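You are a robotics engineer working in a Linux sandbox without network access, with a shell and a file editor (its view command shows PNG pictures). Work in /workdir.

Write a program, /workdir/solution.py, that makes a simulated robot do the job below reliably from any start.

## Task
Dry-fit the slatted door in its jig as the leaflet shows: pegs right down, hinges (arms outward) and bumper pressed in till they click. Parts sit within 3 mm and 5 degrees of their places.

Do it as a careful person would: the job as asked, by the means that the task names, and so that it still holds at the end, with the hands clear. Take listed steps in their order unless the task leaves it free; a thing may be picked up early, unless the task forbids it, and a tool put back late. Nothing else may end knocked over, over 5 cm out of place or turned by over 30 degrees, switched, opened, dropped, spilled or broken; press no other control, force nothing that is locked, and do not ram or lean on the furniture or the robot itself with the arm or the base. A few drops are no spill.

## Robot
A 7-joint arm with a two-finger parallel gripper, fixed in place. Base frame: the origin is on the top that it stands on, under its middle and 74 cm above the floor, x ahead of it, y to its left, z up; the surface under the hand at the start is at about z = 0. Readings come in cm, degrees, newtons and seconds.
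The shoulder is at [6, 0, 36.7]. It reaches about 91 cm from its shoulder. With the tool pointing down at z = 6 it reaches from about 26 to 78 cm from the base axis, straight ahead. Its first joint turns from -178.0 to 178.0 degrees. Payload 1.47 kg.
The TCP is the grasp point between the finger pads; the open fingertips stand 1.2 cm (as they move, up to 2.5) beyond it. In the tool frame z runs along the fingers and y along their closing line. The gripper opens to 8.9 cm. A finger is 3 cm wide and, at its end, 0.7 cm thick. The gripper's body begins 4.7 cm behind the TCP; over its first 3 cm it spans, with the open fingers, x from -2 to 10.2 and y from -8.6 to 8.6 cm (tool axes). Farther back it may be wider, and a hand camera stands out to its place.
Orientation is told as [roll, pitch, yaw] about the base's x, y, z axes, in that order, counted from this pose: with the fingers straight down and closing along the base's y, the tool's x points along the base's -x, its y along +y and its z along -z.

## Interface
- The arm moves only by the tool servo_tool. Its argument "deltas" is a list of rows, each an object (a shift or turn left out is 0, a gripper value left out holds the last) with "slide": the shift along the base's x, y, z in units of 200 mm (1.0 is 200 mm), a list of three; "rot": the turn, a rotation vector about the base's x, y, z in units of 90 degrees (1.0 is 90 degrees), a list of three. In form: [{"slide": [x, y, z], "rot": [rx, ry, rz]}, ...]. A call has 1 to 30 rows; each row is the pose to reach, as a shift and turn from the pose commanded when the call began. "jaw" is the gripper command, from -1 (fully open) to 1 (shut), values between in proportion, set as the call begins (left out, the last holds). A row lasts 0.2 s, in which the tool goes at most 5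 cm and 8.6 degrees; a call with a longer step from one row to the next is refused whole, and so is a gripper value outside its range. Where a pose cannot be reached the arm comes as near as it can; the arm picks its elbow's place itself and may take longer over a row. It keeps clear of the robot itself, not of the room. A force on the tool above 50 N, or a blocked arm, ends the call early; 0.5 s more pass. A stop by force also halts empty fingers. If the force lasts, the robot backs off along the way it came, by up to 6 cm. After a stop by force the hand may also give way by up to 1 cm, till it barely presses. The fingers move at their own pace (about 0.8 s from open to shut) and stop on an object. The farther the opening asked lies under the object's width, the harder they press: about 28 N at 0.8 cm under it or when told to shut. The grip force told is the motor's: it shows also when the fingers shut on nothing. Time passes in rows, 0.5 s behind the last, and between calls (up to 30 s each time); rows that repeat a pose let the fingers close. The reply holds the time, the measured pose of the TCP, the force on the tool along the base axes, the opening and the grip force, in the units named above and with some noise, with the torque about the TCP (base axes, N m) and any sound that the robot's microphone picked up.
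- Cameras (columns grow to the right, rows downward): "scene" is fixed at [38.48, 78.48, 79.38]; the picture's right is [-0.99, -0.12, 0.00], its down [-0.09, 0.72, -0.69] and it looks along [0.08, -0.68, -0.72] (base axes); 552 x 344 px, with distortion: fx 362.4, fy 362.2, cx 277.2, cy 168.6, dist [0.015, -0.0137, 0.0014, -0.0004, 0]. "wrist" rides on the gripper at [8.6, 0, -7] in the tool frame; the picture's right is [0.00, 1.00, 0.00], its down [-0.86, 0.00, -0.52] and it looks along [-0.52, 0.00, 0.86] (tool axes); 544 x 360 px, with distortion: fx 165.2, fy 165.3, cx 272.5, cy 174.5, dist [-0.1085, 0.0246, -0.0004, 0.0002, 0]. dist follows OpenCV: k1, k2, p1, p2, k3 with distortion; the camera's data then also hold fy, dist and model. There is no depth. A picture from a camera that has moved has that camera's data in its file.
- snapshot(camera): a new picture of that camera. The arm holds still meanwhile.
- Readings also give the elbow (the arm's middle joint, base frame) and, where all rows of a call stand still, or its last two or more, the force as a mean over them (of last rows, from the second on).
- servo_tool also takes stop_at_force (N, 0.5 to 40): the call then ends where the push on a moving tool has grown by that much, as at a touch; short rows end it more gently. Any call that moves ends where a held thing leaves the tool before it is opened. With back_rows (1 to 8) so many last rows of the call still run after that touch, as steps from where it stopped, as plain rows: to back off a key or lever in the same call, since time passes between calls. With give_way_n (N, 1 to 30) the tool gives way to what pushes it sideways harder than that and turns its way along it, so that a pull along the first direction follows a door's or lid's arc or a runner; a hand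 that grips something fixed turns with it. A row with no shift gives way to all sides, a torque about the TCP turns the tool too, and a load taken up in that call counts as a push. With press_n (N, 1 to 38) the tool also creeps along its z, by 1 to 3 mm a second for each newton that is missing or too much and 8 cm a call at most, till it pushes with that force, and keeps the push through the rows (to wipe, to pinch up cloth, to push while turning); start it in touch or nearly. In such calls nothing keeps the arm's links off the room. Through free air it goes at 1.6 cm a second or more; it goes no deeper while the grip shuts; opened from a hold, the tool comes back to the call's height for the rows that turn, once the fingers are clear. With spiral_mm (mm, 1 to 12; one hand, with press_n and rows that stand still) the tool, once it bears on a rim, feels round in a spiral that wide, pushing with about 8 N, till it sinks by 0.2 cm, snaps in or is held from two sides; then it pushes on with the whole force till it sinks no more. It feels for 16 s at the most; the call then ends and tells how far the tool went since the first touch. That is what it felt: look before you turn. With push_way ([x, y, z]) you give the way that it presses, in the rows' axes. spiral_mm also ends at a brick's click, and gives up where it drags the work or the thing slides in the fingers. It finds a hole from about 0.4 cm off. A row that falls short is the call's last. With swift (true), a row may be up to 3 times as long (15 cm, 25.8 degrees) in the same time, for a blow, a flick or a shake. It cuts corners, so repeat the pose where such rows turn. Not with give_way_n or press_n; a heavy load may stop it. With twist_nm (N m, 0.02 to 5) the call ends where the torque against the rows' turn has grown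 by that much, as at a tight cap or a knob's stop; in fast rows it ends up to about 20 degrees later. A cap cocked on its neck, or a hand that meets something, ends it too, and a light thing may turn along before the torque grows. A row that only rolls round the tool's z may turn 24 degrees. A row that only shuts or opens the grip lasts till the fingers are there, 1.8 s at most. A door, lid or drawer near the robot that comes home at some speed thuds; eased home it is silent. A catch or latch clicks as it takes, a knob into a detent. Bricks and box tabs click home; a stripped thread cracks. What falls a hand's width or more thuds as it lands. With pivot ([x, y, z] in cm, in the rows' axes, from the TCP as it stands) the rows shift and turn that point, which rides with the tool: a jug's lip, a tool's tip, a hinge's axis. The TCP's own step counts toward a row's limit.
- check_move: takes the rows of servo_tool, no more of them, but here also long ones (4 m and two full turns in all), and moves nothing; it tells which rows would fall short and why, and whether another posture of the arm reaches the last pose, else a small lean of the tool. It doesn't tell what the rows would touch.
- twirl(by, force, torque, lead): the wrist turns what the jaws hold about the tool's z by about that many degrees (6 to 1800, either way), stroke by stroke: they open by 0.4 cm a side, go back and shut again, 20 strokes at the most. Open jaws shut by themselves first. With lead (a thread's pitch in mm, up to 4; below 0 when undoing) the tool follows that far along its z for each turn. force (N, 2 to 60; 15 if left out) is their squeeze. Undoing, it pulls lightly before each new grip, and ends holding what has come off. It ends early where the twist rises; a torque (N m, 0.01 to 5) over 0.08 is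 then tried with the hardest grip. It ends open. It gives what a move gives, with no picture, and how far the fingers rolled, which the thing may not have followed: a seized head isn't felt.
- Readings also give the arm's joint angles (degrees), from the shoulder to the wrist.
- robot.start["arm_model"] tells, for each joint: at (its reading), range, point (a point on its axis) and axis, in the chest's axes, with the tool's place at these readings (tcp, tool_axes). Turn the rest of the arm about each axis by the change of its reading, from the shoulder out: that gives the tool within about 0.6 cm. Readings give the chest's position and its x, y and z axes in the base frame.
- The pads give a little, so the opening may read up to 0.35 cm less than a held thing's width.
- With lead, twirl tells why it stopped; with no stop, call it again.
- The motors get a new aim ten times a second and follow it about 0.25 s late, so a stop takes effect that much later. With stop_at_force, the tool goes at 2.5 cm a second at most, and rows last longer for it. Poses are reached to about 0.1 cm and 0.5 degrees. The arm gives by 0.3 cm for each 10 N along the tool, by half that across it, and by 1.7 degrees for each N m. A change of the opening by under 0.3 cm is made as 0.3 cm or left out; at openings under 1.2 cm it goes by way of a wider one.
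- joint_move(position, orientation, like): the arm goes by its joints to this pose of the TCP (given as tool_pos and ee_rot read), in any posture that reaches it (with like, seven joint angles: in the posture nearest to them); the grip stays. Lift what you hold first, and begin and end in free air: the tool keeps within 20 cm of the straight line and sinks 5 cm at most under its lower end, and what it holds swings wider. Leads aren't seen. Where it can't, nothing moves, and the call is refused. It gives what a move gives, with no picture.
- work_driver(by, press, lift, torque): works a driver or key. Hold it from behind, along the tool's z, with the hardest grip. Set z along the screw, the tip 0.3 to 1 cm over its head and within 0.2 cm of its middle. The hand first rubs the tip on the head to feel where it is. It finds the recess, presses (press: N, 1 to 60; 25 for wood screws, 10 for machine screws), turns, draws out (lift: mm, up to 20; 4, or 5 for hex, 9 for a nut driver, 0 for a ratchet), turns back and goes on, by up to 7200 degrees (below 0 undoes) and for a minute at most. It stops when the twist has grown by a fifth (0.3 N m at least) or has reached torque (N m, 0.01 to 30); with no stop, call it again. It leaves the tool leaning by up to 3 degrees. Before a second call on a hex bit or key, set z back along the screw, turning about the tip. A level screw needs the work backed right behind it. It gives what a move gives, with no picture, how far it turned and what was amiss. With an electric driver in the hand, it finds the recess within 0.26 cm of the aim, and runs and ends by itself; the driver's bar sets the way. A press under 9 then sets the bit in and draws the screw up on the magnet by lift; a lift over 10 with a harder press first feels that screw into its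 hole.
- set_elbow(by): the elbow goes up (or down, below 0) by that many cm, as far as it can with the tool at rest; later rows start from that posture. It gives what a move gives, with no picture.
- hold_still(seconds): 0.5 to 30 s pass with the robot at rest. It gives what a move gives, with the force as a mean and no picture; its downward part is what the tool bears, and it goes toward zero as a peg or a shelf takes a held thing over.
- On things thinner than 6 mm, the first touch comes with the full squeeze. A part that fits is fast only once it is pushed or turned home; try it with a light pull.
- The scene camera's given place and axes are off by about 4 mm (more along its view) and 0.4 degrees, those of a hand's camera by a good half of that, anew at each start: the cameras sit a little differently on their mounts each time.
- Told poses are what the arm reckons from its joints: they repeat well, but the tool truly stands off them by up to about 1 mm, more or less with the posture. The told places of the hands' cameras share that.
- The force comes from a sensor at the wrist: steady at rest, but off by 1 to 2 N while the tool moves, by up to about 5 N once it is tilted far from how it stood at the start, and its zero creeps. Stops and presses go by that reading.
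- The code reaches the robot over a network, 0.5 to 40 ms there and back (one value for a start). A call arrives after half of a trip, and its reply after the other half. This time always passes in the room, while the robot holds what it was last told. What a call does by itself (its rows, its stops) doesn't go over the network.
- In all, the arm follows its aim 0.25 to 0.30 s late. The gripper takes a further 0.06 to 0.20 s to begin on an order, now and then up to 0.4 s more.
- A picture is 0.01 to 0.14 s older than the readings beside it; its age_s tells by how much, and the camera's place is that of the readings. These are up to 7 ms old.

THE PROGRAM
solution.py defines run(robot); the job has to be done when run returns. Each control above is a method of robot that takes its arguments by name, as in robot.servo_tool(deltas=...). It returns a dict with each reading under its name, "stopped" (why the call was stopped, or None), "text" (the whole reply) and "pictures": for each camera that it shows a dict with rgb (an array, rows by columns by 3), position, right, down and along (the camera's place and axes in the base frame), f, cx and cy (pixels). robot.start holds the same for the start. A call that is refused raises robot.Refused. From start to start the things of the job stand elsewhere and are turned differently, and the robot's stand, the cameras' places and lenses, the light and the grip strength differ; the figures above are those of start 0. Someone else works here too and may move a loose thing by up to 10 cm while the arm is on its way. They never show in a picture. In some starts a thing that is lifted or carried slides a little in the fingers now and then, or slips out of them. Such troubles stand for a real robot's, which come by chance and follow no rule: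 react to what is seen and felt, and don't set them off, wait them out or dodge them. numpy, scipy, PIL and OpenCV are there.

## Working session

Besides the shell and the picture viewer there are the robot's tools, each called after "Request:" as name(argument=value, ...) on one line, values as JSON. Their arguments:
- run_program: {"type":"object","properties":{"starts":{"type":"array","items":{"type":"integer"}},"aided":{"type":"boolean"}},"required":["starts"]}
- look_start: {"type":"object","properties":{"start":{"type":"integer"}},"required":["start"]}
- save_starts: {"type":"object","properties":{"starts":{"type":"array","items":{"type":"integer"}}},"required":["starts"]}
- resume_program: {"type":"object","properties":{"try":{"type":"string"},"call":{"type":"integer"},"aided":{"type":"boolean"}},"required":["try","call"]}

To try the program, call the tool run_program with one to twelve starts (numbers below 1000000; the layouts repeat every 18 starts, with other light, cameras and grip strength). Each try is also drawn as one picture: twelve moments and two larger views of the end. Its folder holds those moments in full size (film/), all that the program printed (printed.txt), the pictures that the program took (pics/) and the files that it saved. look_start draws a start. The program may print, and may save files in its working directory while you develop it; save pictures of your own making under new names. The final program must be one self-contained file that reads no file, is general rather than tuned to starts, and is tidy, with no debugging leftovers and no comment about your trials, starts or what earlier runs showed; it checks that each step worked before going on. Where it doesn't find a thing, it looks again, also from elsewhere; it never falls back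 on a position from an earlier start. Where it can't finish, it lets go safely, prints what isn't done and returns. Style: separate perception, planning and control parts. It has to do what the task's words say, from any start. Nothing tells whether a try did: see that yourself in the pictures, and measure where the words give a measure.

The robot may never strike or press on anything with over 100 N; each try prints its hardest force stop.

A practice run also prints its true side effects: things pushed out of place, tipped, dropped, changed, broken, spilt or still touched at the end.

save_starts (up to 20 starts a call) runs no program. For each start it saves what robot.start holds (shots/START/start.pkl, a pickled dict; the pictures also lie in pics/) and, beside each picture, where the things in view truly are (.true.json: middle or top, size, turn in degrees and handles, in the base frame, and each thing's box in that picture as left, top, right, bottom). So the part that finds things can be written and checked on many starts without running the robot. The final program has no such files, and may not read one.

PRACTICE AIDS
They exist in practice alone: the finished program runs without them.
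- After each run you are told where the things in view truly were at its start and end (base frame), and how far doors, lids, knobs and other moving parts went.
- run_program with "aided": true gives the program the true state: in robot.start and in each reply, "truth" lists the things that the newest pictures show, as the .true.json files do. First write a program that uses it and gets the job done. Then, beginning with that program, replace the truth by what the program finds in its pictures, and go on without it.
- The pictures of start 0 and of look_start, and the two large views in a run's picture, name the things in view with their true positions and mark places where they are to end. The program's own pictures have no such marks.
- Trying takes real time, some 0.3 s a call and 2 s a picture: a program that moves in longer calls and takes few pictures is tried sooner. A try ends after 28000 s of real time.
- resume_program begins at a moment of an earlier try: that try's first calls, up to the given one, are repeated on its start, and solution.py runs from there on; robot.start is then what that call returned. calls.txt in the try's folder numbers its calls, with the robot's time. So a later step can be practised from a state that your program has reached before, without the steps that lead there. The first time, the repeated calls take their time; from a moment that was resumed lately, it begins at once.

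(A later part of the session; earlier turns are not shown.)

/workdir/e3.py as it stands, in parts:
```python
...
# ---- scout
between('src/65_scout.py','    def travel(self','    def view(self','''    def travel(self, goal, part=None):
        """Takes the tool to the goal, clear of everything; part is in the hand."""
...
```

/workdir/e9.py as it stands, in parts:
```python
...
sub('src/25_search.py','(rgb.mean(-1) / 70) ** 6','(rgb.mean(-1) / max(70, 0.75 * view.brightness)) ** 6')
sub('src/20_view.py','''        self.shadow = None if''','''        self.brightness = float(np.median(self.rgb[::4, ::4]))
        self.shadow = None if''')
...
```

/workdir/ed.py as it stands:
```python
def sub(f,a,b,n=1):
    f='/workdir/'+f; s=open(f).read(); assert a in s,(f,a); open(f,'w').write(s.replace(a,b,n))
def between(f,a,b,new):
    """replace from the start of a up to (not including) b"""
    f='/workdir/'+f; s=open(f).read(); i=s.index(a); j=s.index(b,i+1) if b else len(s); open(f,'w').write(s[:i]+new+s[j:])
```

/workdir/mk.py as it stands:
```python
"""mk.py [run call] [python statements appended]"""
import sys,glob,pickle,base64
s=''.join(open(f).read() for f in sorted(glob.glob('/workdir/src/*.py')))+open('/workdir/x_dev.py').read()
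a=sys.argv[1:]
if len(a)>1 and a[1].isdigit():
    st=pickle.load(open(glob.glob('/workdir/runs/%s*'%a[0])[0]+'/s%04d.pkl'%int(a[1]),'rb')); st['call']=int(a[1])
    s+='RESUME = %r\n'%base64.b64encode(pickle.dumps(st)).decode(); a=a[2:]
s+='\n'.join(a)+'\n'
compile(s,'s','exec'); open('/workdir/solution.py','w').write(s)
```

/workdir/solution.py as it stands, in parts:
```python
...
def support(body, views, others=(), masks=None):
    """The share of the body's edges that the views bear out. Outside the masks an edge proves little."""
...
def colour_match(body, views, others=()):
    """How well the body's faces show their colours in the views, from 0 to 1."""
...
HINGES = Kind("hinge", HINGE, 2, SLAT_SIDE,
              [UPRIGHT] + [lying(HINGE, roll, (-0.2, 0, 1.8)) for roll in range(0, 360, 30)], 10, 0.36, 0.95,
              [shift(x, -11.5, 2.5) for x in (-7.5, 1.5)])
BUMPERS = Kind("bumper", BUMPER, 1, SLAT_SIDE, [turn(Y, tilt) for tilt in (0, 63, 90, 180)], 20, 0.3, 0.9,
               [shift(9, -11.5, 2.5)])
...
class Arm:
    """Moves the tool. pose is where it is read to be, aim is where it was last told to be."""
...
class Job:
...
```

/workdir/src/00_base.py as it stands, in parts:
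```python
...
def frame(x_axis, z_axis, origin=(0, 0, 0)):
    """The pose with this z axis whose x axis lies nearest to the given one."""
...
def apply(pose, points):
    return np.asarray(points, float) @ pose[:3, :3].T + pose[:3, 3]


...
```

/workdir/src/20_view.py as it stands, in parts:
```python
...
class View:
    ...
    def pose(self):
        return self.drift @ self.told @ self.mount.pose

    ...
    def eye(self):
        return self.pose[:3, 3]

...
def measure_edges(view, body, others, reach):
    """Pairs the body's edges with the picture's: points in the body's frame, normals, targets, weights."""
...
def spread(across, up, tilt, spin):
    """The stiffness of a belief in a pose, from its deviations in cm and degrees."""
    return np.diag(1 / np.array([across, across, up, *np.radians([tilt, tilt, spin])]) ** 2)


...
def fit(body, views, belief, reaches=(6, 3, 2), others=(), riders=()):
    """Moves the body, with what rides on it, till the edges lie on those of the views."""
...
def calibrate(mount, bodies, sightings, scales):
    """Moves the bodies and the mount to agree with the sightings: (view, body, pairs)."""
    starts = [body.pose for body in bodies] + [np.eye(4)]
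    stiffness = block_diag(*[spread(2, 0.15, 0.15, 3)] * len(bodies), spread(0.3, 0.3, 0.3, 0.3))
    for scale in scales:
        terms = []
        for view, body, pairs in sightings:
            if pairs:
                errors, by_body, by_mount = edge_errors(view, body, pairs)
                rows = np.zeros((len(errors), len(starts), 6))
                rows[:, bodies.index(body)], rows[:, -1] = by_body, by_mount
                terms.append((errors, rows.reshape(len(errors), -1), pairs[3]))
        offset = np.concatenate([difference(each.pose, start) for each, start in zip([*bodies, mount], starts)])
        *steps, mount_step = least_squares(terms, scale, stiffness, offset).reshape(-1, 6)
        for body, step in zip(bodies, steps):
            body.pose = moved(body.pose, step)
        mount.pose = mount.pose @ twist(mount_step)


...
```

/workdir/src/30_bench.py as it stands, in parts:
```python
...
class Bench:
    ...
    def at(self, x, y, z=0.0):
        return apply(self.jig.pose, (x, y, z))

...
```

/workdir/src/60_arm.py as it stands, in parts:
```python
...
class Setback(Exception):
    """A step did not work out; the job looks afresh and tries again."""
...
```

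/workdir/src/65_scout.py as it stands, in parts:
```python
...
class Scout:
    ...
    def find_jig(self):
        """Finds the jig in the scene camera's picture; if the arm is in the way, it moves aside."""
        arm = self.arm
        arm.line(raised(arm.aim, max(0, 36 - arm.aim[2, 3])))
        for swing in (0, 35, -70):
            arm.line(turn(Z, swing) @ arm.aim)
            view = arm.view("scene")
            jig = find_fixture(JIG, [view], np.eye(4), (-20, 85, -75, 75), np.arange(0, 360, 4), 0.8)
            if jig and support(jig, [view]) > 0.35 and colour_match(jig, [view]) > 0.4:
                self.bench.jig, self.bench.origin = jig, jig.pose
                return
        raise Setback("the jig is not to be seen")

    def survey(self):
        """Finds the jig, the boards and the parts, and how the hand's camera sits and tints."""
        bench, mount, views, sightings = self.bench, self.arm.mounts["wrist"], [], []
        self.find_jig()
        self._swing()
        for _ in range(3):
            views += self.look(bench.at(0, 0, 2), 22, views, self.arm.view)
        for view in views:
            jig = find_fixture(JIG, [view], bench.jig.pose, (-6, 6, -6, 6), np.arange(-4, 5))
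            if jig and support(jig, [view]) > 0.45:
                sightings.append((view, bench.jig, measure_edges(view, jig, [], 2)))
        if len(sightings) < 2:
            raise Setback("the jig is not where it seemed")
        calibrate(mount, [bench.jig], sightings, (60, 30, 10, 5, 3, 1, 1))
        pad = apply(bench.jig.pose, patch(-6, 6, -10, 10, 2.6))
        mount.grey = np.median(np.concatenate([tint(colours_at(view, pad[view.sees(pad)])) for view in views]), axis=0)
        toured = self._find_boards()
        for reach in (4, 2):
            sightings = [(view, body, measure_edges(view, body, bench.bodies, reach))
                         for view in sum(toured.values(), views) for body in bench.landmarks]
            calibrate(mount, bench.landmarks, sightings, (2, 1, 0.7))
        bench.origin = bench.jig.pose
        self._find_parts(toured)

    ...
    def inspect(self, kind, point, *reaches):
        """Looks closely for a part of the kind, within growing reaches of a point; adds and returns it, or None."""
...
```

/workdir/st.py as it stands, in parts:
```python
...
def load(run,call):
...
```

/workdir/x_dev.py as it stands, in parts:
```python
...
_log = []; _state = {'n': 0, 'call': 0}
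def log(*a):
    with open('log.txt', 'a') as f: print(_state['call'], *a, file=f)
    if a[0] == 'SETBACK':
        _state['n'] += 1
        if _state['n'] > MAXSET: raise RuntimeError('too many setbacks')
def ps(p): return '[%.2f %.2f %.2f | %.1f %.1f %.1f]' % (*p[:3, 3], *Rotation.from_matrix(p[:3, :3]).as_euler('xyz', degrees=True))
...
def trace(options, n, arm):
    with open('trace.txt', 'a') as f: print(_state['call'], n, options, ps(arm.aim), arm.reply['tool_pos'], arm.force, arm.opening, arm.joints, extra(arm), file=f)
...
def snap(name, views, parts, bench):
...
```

View /workdir/v/a.png

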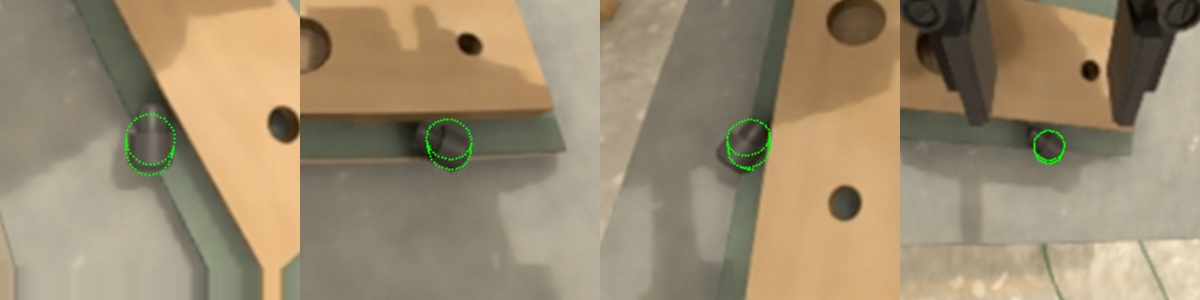

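View /workdir/v/b.png

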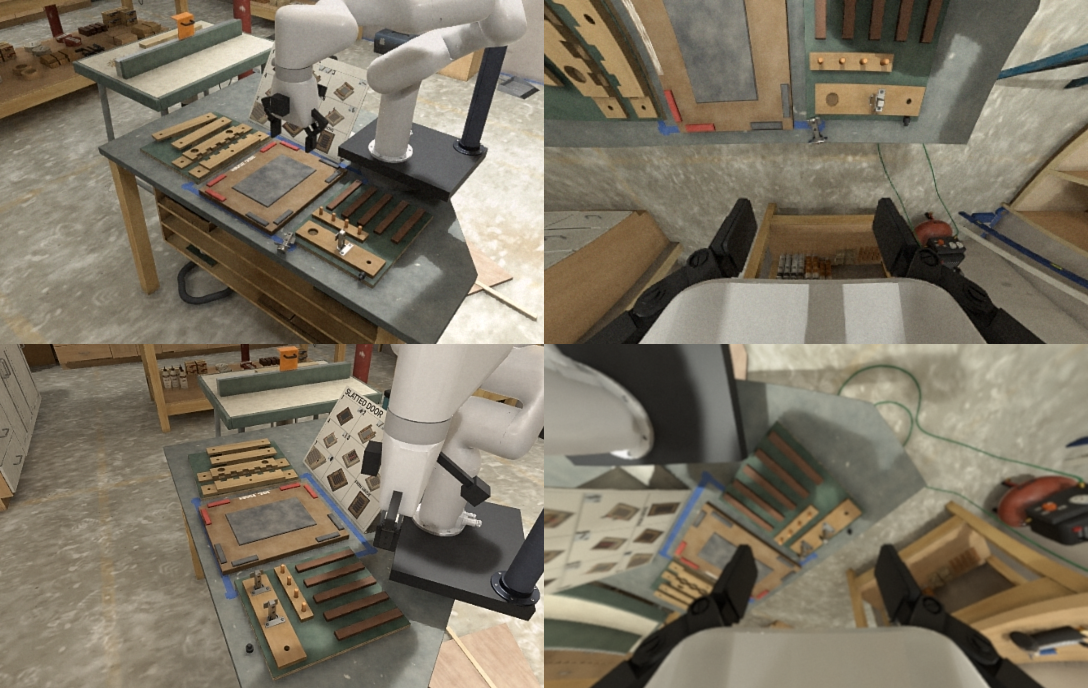

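```bash
cd /workdir; python3 - <<'E'
from ed import *
sub('src/65_scout.py','''            if jig and support(jig, [view]) > 0.45:
''','''            log('jig seen', jig and ps(jig.pose), jig and '%.2f %.2f' % (support(jig, [view]), colour_match(jig, [view])))  #dev
            if jig and support(jig, [view]) > 0.45:
''')
sub('src/65_scout.py','''            if jig and support(jig, [view]) > 0.35 and''','''            log('jig in scene', jig and ps(jig.pose), jig and '%.2f %.2f' % (support(jig, [view]), colour_match(jig, [view])))  #dev
            if jig and support(jig, [view]) > 0.35 and''')
sub('x_dev.py',"def log(*a):","open('log.txt', 'a').close()\ndef log(*a):")
open('/workdir/x_collect.py','w').write('''
_truth = {}
_read0 = Arm._read
def _read1(self, reply):
    for t in reply.get('truth') or []:
        _truth[t['name'], *np.round(t.get('centre', (0, 0, 0)))] = t
    _read0(self, reply)
Arm._read = _read1
def _assemble(self):
    self.scout.survey(); b = self.bench
    snap('survey', [], [], b)
    for t in list(_truth.values()):
        kind = {'push-in bumper': BUMPERS, 'press-in hinge': HINGES}.get(t['name'])
        if kind and (kind is BUMPERS or t.get('tilt', 0) > 20):
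            c = np.array(t['centre']); log('TRUTH', t)
            b.parts = [p for p in b.parts if np.linalg.norm(p.middle - c) > 2]
            self.scout.inspect(kind, c + (0.4, -0.3, 0), 3.5)
    import json; json.dump(list(_truth.values()), open('truth.json', 'w'))
Job.assemble = _assemble
''')
E
python3 mk.py "$(cat x_collect.py)"; sed -i 's/support(jig, \[view\]) > 0.45/support(jig, [view]) > 0.15/' solution.py
```

```text
(no output)
```

Request:
run_program(starts=[113,115,121], aided=true)

```text
start 113: the program ran to its end; ended at 113 s after 39 calls; force stops 0; side effects: none; picture: runs/032_start113/film.png
truly, at the start (base frame, cm): door jig middle [30.0, -24.0, 1.4], turned 90.0 degrees; hinge stile middle [27.9, -52.4, 2.1], turned 89.0 degrees; bumper stile middle [28.0, -44.4, 2.1], turned 89.0 degrees; half-lap rail middle [25.7, -60.2, 2.1], turned 179.0 degrees; half-lap rail middle [26.7, -68.1, 2.1], turned -10.0 degrees; walnut slat middle [22.8, -4.0, 1.8], turned 180.0 degrees; walnut slat middle [22.8, 1.0, 1.8], turned 180.0 degrees; walnut slat middle [22.8, 6.0, 1.8], turned 180.0 degrees; walnut slat middle [22.8, 11.0, 1.8], turned 180.0 degrees; walnut slat middle [22.8, 16.0, 1.8], turned 180.0 degrees; corner peg middle [34.5, -4.0, 3.0], turned 90.0 degrees; corner peg middle [34.5, 0.0, 3.0], turned 90.0 degrees; corner peg middle [34.5, 4.0, 3.0], turned 90.0 degrees; corner peg middle [34.5, 8.0, 3.0], turned 90.0 degrees; press-in hinge middle [48.4, -4.9, 2.2], turned 0.0 degrees; press-in hinge middle [41.5, 7.7, 4.5], turned 90.0 degrees
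truly, at the end (base frame, cm): door jig middle [30.0, -24.0, 1.4], turned 90.0 degrees; hinge stile middle [27.9, -52.4, 2.1], turned 89.0 degrees; bumper stile middle [28.0, -44.4, 2.1], turned 89.0 degrees; half-lap rail middle [25.7, -60.2, 2.1], turned 179.0 degrees; half-lap rail middle [26.7, -68.1, 2.1], turned -10.0 degrees; walnut slat middle [22.8, -4.0, 1.8], turned 180.0 degrees; walnut slat middle [22.8, 1.0, 1.8], turned 180.0 degrees; walnut slat middle [22.8, 6.0, 1.8], turned 180.0 degrees; walnut slat middle [22.8, 11.0, 1.8], turned 180.0 degrees; walnut slat middle [22.8, 16.0, 1.8], turned 180.0 degrees; corner peg middle [34.5, -4.0, 3.0], turned 90.0 degrees; corner peg middle [34.5, 0.0, 3.0], turned 90.0 degrees; corner peg middle [34.5, 4.0, 3.0], turned 90.0 degrees; corner peg middle [34.5, 8.0, 3.0], turned 90.0 degrees; press-in hinge middle [48.4, -4.9, 2.2], turned 0.0 degrees; press-in hinge middle [41.5, 7.7, 4.5], turned 90.0 degrees
Done: the door is dry-fitted.
calls 39 real 144 cpu 24 setbacks 0

start 115: the program ran to its end; ended at 74 s after 32 calls; force stops 0; side effects: none; picture: runs/032_start115/film.png
truly, at the start (base frame, cm): door jig middle [48.8, 7.8, 1.4], turned 135.0 degrees; hinge stile middle [68.2, -13.8, 2.1], turned 132.0 degrees; bumper stile middle [62.9, -7.9, 2.1], turned 132.0 degrees; half-lap rail middle [72.0, -21.0, 2.1], turned -138.0 degrees; half-lap rail middle [77.0, -26.5, 2.1], turned -138.0 degrees; walnut slat middle [29.6, 16.8, 1.8], turned -135.0 degrees; walnut slat middle [26.0, 20.4, 1.8], turned -135.0 degrees; walnut slat middle [22.5, 23.9, 1.8], turned -135.0 degrees; walnut slat middle [19.0, 27.4, 1.8], turned -135.0 degrees; walnut slat middle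 [15.4, 31.0, 1.8], turned -135.0 degrees; corner peg middle [37.8, 25.1, 3.0], turned 135.0 degrees; corner peg middle [35.0, 27.9, 3.0], turned 135.0 degrees; corner peg middle [32.2, 30.8, 3.0], turned 135.0 degrees; corner peg middle [29.4, 33.6, 3.0], turned 135.0 degrees; press-in hinge middle [40.9, 32.0, 4.5], turned 135.0 degrees; press-in hinge middle [34.5, 38.3, 4.5], turned 135.0 degrees
truly, at the end (base frame, cm): door jig middle [48.8, 7.8, 1.4], turned 135.0 degrees; hinge stile middle [68.2, -13.8, 2.1], turned 132.0 degrees; bumper stile middle [62.9, -7.9, 2.1], turned 132.0 degrees; half-lap rail middle [72.0, -21.0, 2.1], turned -138.0 degrees; half-lap rail middle [77.0, -26.5, 2.1], turned -138.0 degrees; walnut slat middle [29.6, 16.8, 1.8], turned -135.0 degrees; walnut slat middle [26.0, 20.4, 1.8], turned -135.0 degrees; walnut slat middle [22.5, 23.9, 1.8], turned -135.0 degrees; walnut slat middle [19.0, 27.4, 1.8], turned -135.0 degrees; walnut slat middle [15.4, 31.0, 1.8], turned -135.0 degrees; corner peg middle [37.8, 25.1, 3.0], turned 135.0 degrees; corner peg middle [35.0, 27.9, 3.0], turned 135.0 degrees; corner peg middle [32.2, 30.8, 3.0], turned 135.0 degrees; corner peg middle [29.4, 33.6, 3.0], turned 135.0 degrees; press-in hinge middle [40.9, 32.0, 4.5], turned 135.0 degrees; press-in hinge middle [34.5, 38.3, 4.5], turned 135.0 degrees
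Done: the door is dry-fitted.
calls 32 real 92 cpu 12 setbacks 0

start 121: the program ran to its end; ended at 59 s after 30 calls; force stops 0; side effects: none; picture: runs/032_start121/film.png
truly, at the start (base frame, cm): door jig middle [40.0, 26.0, 1.4], turned 90.0 degrees; hinge stile middle [40.2, -2.8, 2.1], turned 93.0 degrees; bumper stile middle [39.8, 5.2, 2.1], turned 93.0 degrees; half-lap rail middle [33.6, -10.2, 2.1], turned -177.0 degrees; half-lap rail middle [33.5, -20.8, 2.1], turned -159.0 degrees; walnut slat middle [32.8, 46.0, 1.8], turned -180.0 degrees; walnut slat middle [32.8, 51.0, 1.8], turned -180.0 degrees; walnut slat middle [32.8, 56.0, 1.8], turned -180.0 degrees; walnut slat middle [32.8, 61.0, 1.8], turned -180.0 degrees; walnut slat middle [32.8, 66.0, 1.8], turned -180.0 degrees; corner peg middle [44.5, 46.0, 3.0], turned 90.0 degrees; corner peg middle [44.5, 50.0, 3.0], turned 90.0 degrees; corner peg middle [44.5, 54.0, 3.0], turned 90.0 degrees; corner peg middle [44.5, 58.0, 3.0], turned 90.0 degrees; press-in hinge middle [51.5, 48.7, 4.5], turned 90.0 degrees; press-in hinge middle [51.5, 57.7, 4.5], turned 90.0 degrees
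truly, at the end (base frame, cm): door jig middle [40.0, 26.0, 1.4], turned 90.0 degrees; hinge stile middle [40.2, -2.8, 2.1], turned 93.0 degrees; bumper stile middle [39.8, 5.2, 2.1], turned 93.0 degrees; half-lap rail middle [33.6, -10.2, 2.1], turned -177.0 degrees; half-lap rail middle [33.5, -20.8, 2.1], turned -159.0 degrees; walnut slat middle [32.8, 46.0, 1.8], turned -180.0 degrees; walnut slat middle [32.8, 51.0, 1.8], turned -180.0 degrees; walnut slat middle [32.8, 56.0, 1.8], turned -180.0 degrees; walnut slat middle [32.8, 61.0, 1.8], turned -180.0 degrees; walnut slat middle [32.8, 66.0, 1.8], turned -180.0 degrees; corner peg middle [44.5, 46.0, 3.0], turned 90.0 degrees; corner peg middle [44.5, 50.0, 3.0], turned 90.0 degrees; corner peg middle [44.5, 54.0, 3.0], turned 90.0 degrees; corner peg middle [44.5, 58.0, 3.0], turned 90.0 degrees; press-in hinge middle [51.5, 48.7, 4.5], turned 90.0 degrees; press-in hinge middle [51.5, 57.7, 4.5], turned 90.0 degrees
Done: the door is dry-fitted.
calls 30 real 84 cpu 12 setbacks 0
```

```bash
cd /workdir; for s in 113 115 121; do grep "jig\|TRUTH\|inspect\|^[0-9]*    " runs/032_start$s/log.txt | cut -c1-170; done; python3 -c "
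import json; print([ (t['name']) for t in json.load(open('runs/032_start115/truth.json'))])"; python3 - <<'E'
import cv2,numpy as np,glob
ims=[cv2.imread(sorted(glob.glob('/workdir/runs/032_start%d/pics/*wrist.png'%s))[k]) for s in (113,115) for k in (1,2)]
cv2.imwrite('/workdir/v/b.png',np.vstack([np.hstack(ims[:2]),np.hstack(ims[2:])]))
E
```

```text
2 jig in scene [29.65 -24.33 0.00 | 0.0 0.0 90.3] 0.72 0.96
10 jig seen [30.44 -23.97 -0.00 | 0.0 0.0 90.0] 0.38 0.88
10 jig seen [29.77 -23.20 -0.00 | 0.0 0.0 89.6] 0.37 0.80
10 jig seen [30.11 -24.31 0.01 | 0.0 -0.0 90.2] 0.40 0.78
32 jig [29.94 -23.99 -0.15 | -0.1 -0.1 90.0] mount [0.31 0.17 -0.32 | -0.3 -0.1 0.3] ['[30.06 -0.05 -0.06 | 0.3 0.1 0.1]', '[-37.99 2.06 0.20 | 0.1 0.1 0.2]']
32    hinge stile 0.77(-28.4,2.1,2.1 T0)
32    bumper stile 0.63(-20.4,2.0,2.1 T0)
32    rail 0.82(-44.1,3.3,2.1 T0) 0.81(-36.2,4.3,2.1 T0)
32    slat 0.62(30.1,7.1,1.8 T0) 0.60(35.1,7.1,1.8 T0) 0.60(25.1,7.1,1.8 T0) 0.58(40.1,7.1,1.8 T0) 0.56(20.1,7.1,1.8 T0)
32    peg 0.52(20.1,-4.5,2.9 T0) 0.52(24.0,-4.6,2.9 T0) 0.64(28.0,-4.6,2.9 T0) 0.56(32.0,-4.6,2.9 T0)
32    hinge 0.51(31.7,-11.5,4.4 T0)
32    bumper 
32 TRUTH {'name': 'press-in hinge', 'centre': [48.4, -4.9, 2.2], 'size': [3.3, 4.6, 6.1], 'yaw': 0.0, 'tilt': 74, 'foot_top_z': [-0.4, 4.8]}
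38 inspect hinge 0.50(19.1,-18.4,1.9 T75) 0.50(19.1,-18.4,1.9 T75) 0.50(19.1,-18.4,1.9 T76)
2 jig in scene [48.20 8.05 -0.00 | -0.0 -0.0 134.8] 0.78 0.93
9 jig seen [48.91 8.15 -0.01 | -0.0 -0.0 133.8] 0.40 0.81
9 jig seen [48.75 7.69 -0.01 | 0.0 -0.0 134.3] 0.36 0.84
9 jig seen [48.82 7.21 -0.00 | 0.0 -0.0 134.8] 0.44 0.87
31 jig [48.83 7.72 -0.16 | -0.2 -0.0 134.8] mount [0.00 0.05 -0.30 | -0.3 0.3 0.0] ['[30.04 0.04 -0.06 | 0.1 0.1 0.2]', '[-27.04 1.25 0.16 | 0.2 0.0 -2.8]']
31    hinge stile 0.77(-29.0,1.4,2.1 T0)
31    bumper stile 0.68(-21.0,1.0,2.1 T0)
31    rail 0.81(-36.6,3.8,2.1 T0) 0.77(-44.1,4.2,2.1 T0)
31    slat 0.65(40.0,7.3,1.8 T0) 0.63(25.0,7.3,1.8 T0) 0.63(35.0,7.3,1.8 T0) 0.61(20.0,7.2,1.8 T0) 0.57(30.0,7.3,1.8 T0)
31    peg 0.54(20.0,-4.5,3.0 T0) 0.51(24.0,-4.5,2.9 T0) 0.56(28.0,-4.5,2.9 T0) 0.56(32.1,-4.4,2.9 T0)
31    hinge 0.50(22.7,-11.5,4.5 T0) 0.39(31.7,-11.5,4.4 T0)
31    bumper 0.46(35.3,-18.1,0.9 T180)
2 jig in scene [40.82 27.37 -0.00 | -0.0 -0.0 89.9] 0.69 0.75
9 jig seen [39.78 26.02 -0.01 | 0.0 -0.0 89.9] 0.69 0.59
9 jig seen [40.03 25.81 -0.01 | -0.0 -0.0 89.7] 0.68 0.61
9 jig seen [40.10 26.02 -0.00 | -0.0 -0.0 90.2] 0.70 0.56
29 jig [39.97 26.02 0.01 | 0.0 -0.0 89.9] mount [0.04 -0.22 -0.21 | -0.2 -0.0 -0.1] ['[29.98 0.01 -0.07 | -0.1 -0.1 0.0]', '[-38.39 -0.74 -0.01 | -0.0 0.0 3.0]']
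29    hinge stile 0.82(-28.8,-0.2,2.1 T0)
29    bumper stile 0.75(-20.9,0.2,2.1 T0)
29    rail 0.80(-36.3,6.3,2.1 T0) 0.79(-46.9,6.4,2.1 T0)
29    slat 0.66(39.9,7.2,1.8 T0) 0.66(20.0,7.2,1.8 T0) 0.65(25.0,7.2,1.8 T0) 0.62(35.0,7.2,1.8 T0) 0.61(30.0,7.3,1.8 T0)
29    peg 0.58(20.0,-4.5,2.9 T0) 0.54(24.0,-4.5,2.9 T0) 0.56(28.0,-4.5,2.9 T0) 0.48(32.0,-4.5,2.9 T0)
29    hinge 0.50(22.7,-11.5,4.5 T0) 0.49(31.7,-11.5,4.5 T0)
29    bumper 0.38(37.2,-15.6,2.1 T63)
['door jig', 'hinge stile', 'bumper stile', 'half-lap rail', 'half-lap rail', 'walnut slat', 'walnut slat', 'walnut slat', 'walnut slat', 'walnut slat', 'corner peg', 'corner peg', 'corner peg', 'corner peg', 'press-in hinge', 'press-in hinge']
```

View /workdir/v/b.png

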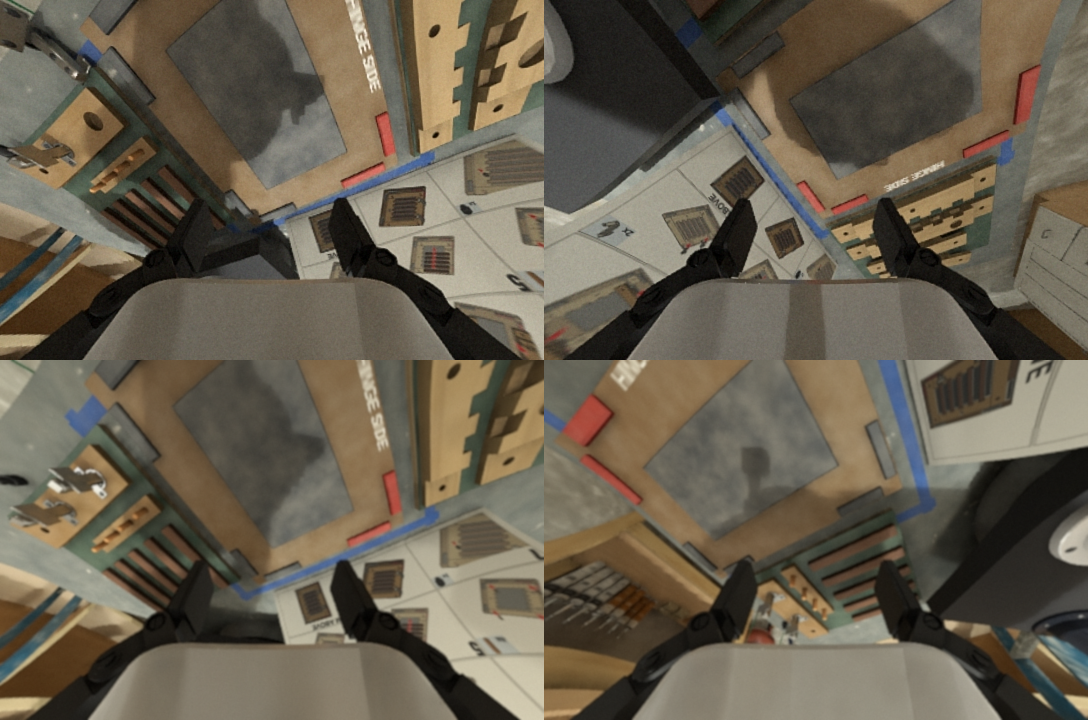

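```bash
cd /workdir; python3 - <<'E'
import glob,re,numpy as np
for d in sorted(glob.glob('runs/02[5-8]*')+glob.glob('runs/030*')):
    try: L=open(d+'/log.txt').read().split('\n')
    except: continue
    j=[l for l in L if ' jig [' in l]
    if not j: continue
    v=[float(x) for x in re.findall(r'-?\d+\.\d+',j[0])]
    T={int(l.split()[0]):l for l in open(d+'/trace.txt')}
    zs=[]
    for i,l in enumerate(L):
        if 'DONE' in l and ' peg' in l:
            t=[x for x in L[max(0,i-25):i] if 'top at' in x]
            if t:
                c=int(t[-1].split()[0]); z=float(re.findall(r'\] \[([^\]]*)\]',T[c])[0].split(',')[2]); zs.append((float(t[-1].split()[3]),z))
    print(d[5:],'jig z %.2f tilt %.1f %.1f'%(v[2],v[3],v[4]),'mount',v[6:12],'top',[a for a,_ in zs],'tcp',[b for _,b in zs])
E
```

```text
025_start23 jig z 0.00 tilt -0.0 0.0 mount [0.19, 0.12, -0.03, 0.1, 0.0, -0.1] top [0.07, 0.15, 0.11, 0.15] tcp [8.14, 8.16, 8.19, 8.2]
025_start31 jig z -0.08 tilt -0.1 -0.2 mount [-0.21, -0.05, -0.25, 0.1, 0.0, 0.1] top [0.2, 0.14, 0.17, 0.13] tcp [8.14, 8.15, 8.15, 8.15]
026_start21 jig z 0.05 tilt 0.0 -0.0 mount [0.14, 0.2, 0.25, -0.3, -0.3, 0.1] top [0.04, 0.09, 0.03, 0.07] tcp [8.17, 8.16, 8.18, 8.17]
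026_start22 jig z 0.04 tilt 0.0 -0.0 mount [0.03, 0.13, 0.07, 0.1, 0.0, 0.1] top [0.01, 0.02, 0.02, 0.04] tcp [8.12, 8.12, 8.13, 8.12]
026_start25 jig z 0.10 tilt -0.1 0.0 mount [0.03, 0.17, 0.32, -0.1, -0.1, 0.1] top [-0.0, 0.07, -0.01, 0.02] tcp [8.18, 8.2, 8.22, 8.19]
026_start41 jig z 0.04 tilt 0.1 0.0 mount [0.31, 0.05, 0.22, -0.1, 0.2, -0.1] top [0.0, 0.06, 0.02, 0.04] tcp [8.12, 8.12, 8.09, 8.12]
027_start38 jig z 0.06 tilt 0.1 -0.1 mount [0.0, 0.23, 0.16, -0.0, 0.3, -0.1] top [0.01, 0.03, 0.02, 0.04] tcp [8.14, 8.13, 8.13, 8.13]
027_start40 jig z 0.01 tilt 0.0 -0.1 mount [0.06, -0.19, -0.08, -0.2, 0.1, -0.1] top [0.07, 0.05, 0.08, 0.04] tcp [8.14, 8.12, 8.11, 8.1]
027_start43 jig z 0.03 tilt -0.1 -0.1 mount [-0.06, 0.09, 0.11, 0.3, -0.1, 0.2] top [0.08, 0.04, 0.12, 0.06] tcp [8.19, 8.14, 8.2, 8.18]
027_start59 jig z 0.08 tilt 0.1 -0.1 mount [0.01, 0.02, 0.17, -0.0, -0.1, -0.0] top [-0.08, -0.07, -0.03, -0.07] tcp [8.07, 8.09, 8.07, 8.07]
028_start28 jig z -0.04 tilt 0.1 -0.1 mount [0.01, -0.04, -0.19, -0.2, 0.3, 0.2] top [0.17, 0.05, 0.17] tcp [8.17, 8.14, 8.15]
028_start30 jig z -0.09 tilt -0.0 -0.0 mount [0.06, -0.07, -0.26, 0.1, -0.1, 0.3] top [0.12, 0.13, 0.16, 0.16] tcp [8.13, 8.13, 8.11, 8.11]
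028_start35 jig z -0.06 tilt -0.1 0.2 mount [0.22, 0.07, -0.17, 0.1, -0.1, -0.1] top [0.16, 0.19, 0.08, 0.13] tcp [8.12, 8.14, 8.14, 8.11]
028_start63 jig z -0.03 tilt -0.1 -0.1 mount [0.08, 0.25, 0.09, 0.1, 0.0, -0.1] top [0.13, 0.15, 0.08, 0.07] tcp [8.15, 8.15, 8.16, 8.14]
028_start69 jig z 0.09 tilt -0.1 -0.1 mount [0.08, 0.02, 0.2, -0.1, 0.2, -0.1] top [0.0, 0.01, -0.03] tcp [8.16, 8.15, 8.16]
028_start77 jig z 0.08 tilt -0.0 -0.0 mount [-0.06, -0.13, 0.2, -0.0, -0.1, 0.1] top [0.02, -0.0, 0.0] tcp [8.13, 8.12, 8.13]
030_start114 jig z -0.07 tilt 0.2 -0.1 mount [-0.14, -0.16, -0.48, -0.3, 0.2, -0.1] top [0.14, 0.15, 0.22, 0.18] tcp [8.1, 8.13, 8.12, 8.12]
030_start116 jig z -0.06 tilt 0.0 -0.2 mount [-0.15, 0.32, 0.06, -0.3, -0.2, 0.2] top [0.16, 0.11, 0.17, 0.15] tcp [8.14, 8.13, 8.15, 8.14]
030_start121 jig z -0.04 tilt 0.0 -0.1 mount [0.08, -0.25, -0.23, -0.2, 0.0, -0.2] top [0.1, 0.1, 0.12, 0.13] tcp [8.13, 8.14, 8.11, 8.11]
030_start124 jig z -0.07 tilt 0.0 0.1 mount [-0.06, 0.13, -0.02, -0.1, 0.0, -0.1] top [0.11, 0.12, 0.12, 0.16] tcp [8.14, 8.12, 8.12, 8.14]
```

```bash
cd /workdir; python3 - <<'E'
from ed import *
sub('src/20_view.py','''    """Moves the bodies and the mount to agree with the sightings: (view, body, pairs)."""
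    starts = [body.pose for body in bodies] + [np.eye(4)]
    stiffness = block_diag(*[spread(2, 0.15, 0.15, 3)] * len(bodies), spread(0.3, 0.3, 0.3, 0.3))
''','''    """Moves the mount, and bodies that stand on the table, to agree with the sightings: (view, body, pairs)."""
    starts = [frame(body.pose[:3, 0], Z, body.place * (1, 1, 0)) for body in bodies] + [np.eye(4)]
    stiffness = block_diag(*[spread(2, 0.04, 0.12, 3)] * len(bodies), spread(0.3, 0.3, 0.3, 0.3))
''')
between('src/65_scout.py',"            log('jig seen'","        pad = apply(",'''            if jig:
                fit(jig, [view], spread(1, 0.5, 0.6, 2), (5, 3, 2))
                log('jig seen', ps(jig.pose), '%.2f %.2f' % (support(jig, [view]), colour_match(jig, [view])))  #dev
                if support(jig, [view]) > 0.35:
                    sightings.append((view, bench.jig, measure_edges(view, jig, [], 2)))
        if len(sightings) < 2:
            raise Setback("the jig is not where it seemed")
        calibrate(mount, [bench.jig], sightings, (60, 30, 10, 5, 3, 1, 1))
''')
import json,glob
B={2:(39.4,-20.9,0.8),4:(39.9,-15.7,2.0),5:(39.9,-16.0,2.0),7:(35.3,-18.1,1.0),13:(37.0,-15.4,1.9),16:(37.0,-20.9,0.8)}
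tab=[]
for s,p in B.items():
    t=json.load(open('/workdir/shots/%d/pics/000_scene.true.json'%s)); t=t if isinstance(t,list) else t['things']
    c=[x for x in t if x['name']=='hinge stile'][0]['centre']; tab.append((c[:2],p))
print(tab)
sub('x_collect.py',"        kind = {'push-in bumper': BUMPERS, 'press-in hinge': HINGES}.get(t['name'])\n","""        kind = {'press-in hinge': HINGES}.get(t['name'])
        for c, p in %r:
            if t['name'] == 'hinge stile' and np.linalg.norm(np.array(t['centre'][:2]) - c) < 0.3:
                b.parts = [q for q in b.parts if q.kind is not BUMPERS]; log('TRUTH bumper', p)
                self.scout.inspect(BUMPERS, b.at(*p) + (0.3, -0.2, 0), 3.5)
"""%tab)
E
python3 mk.py "$(cat x_collect.py)"
```

```text
[([72.4, -8.1], (39.4, -20.9, 0.8)), ([72.4, -8.1], (39.9, -15.7, 2.0)), ([27.9, -52.4], (39.9, -16.0, 2.0)), ([68.2, -13.8], (35.3, -18.1, 1.0)), ([40.2, -2.8], (37.0, -15.4, 1.9)), ([44.0, -47.4], (37.0, -20.9, 0.8))]
```

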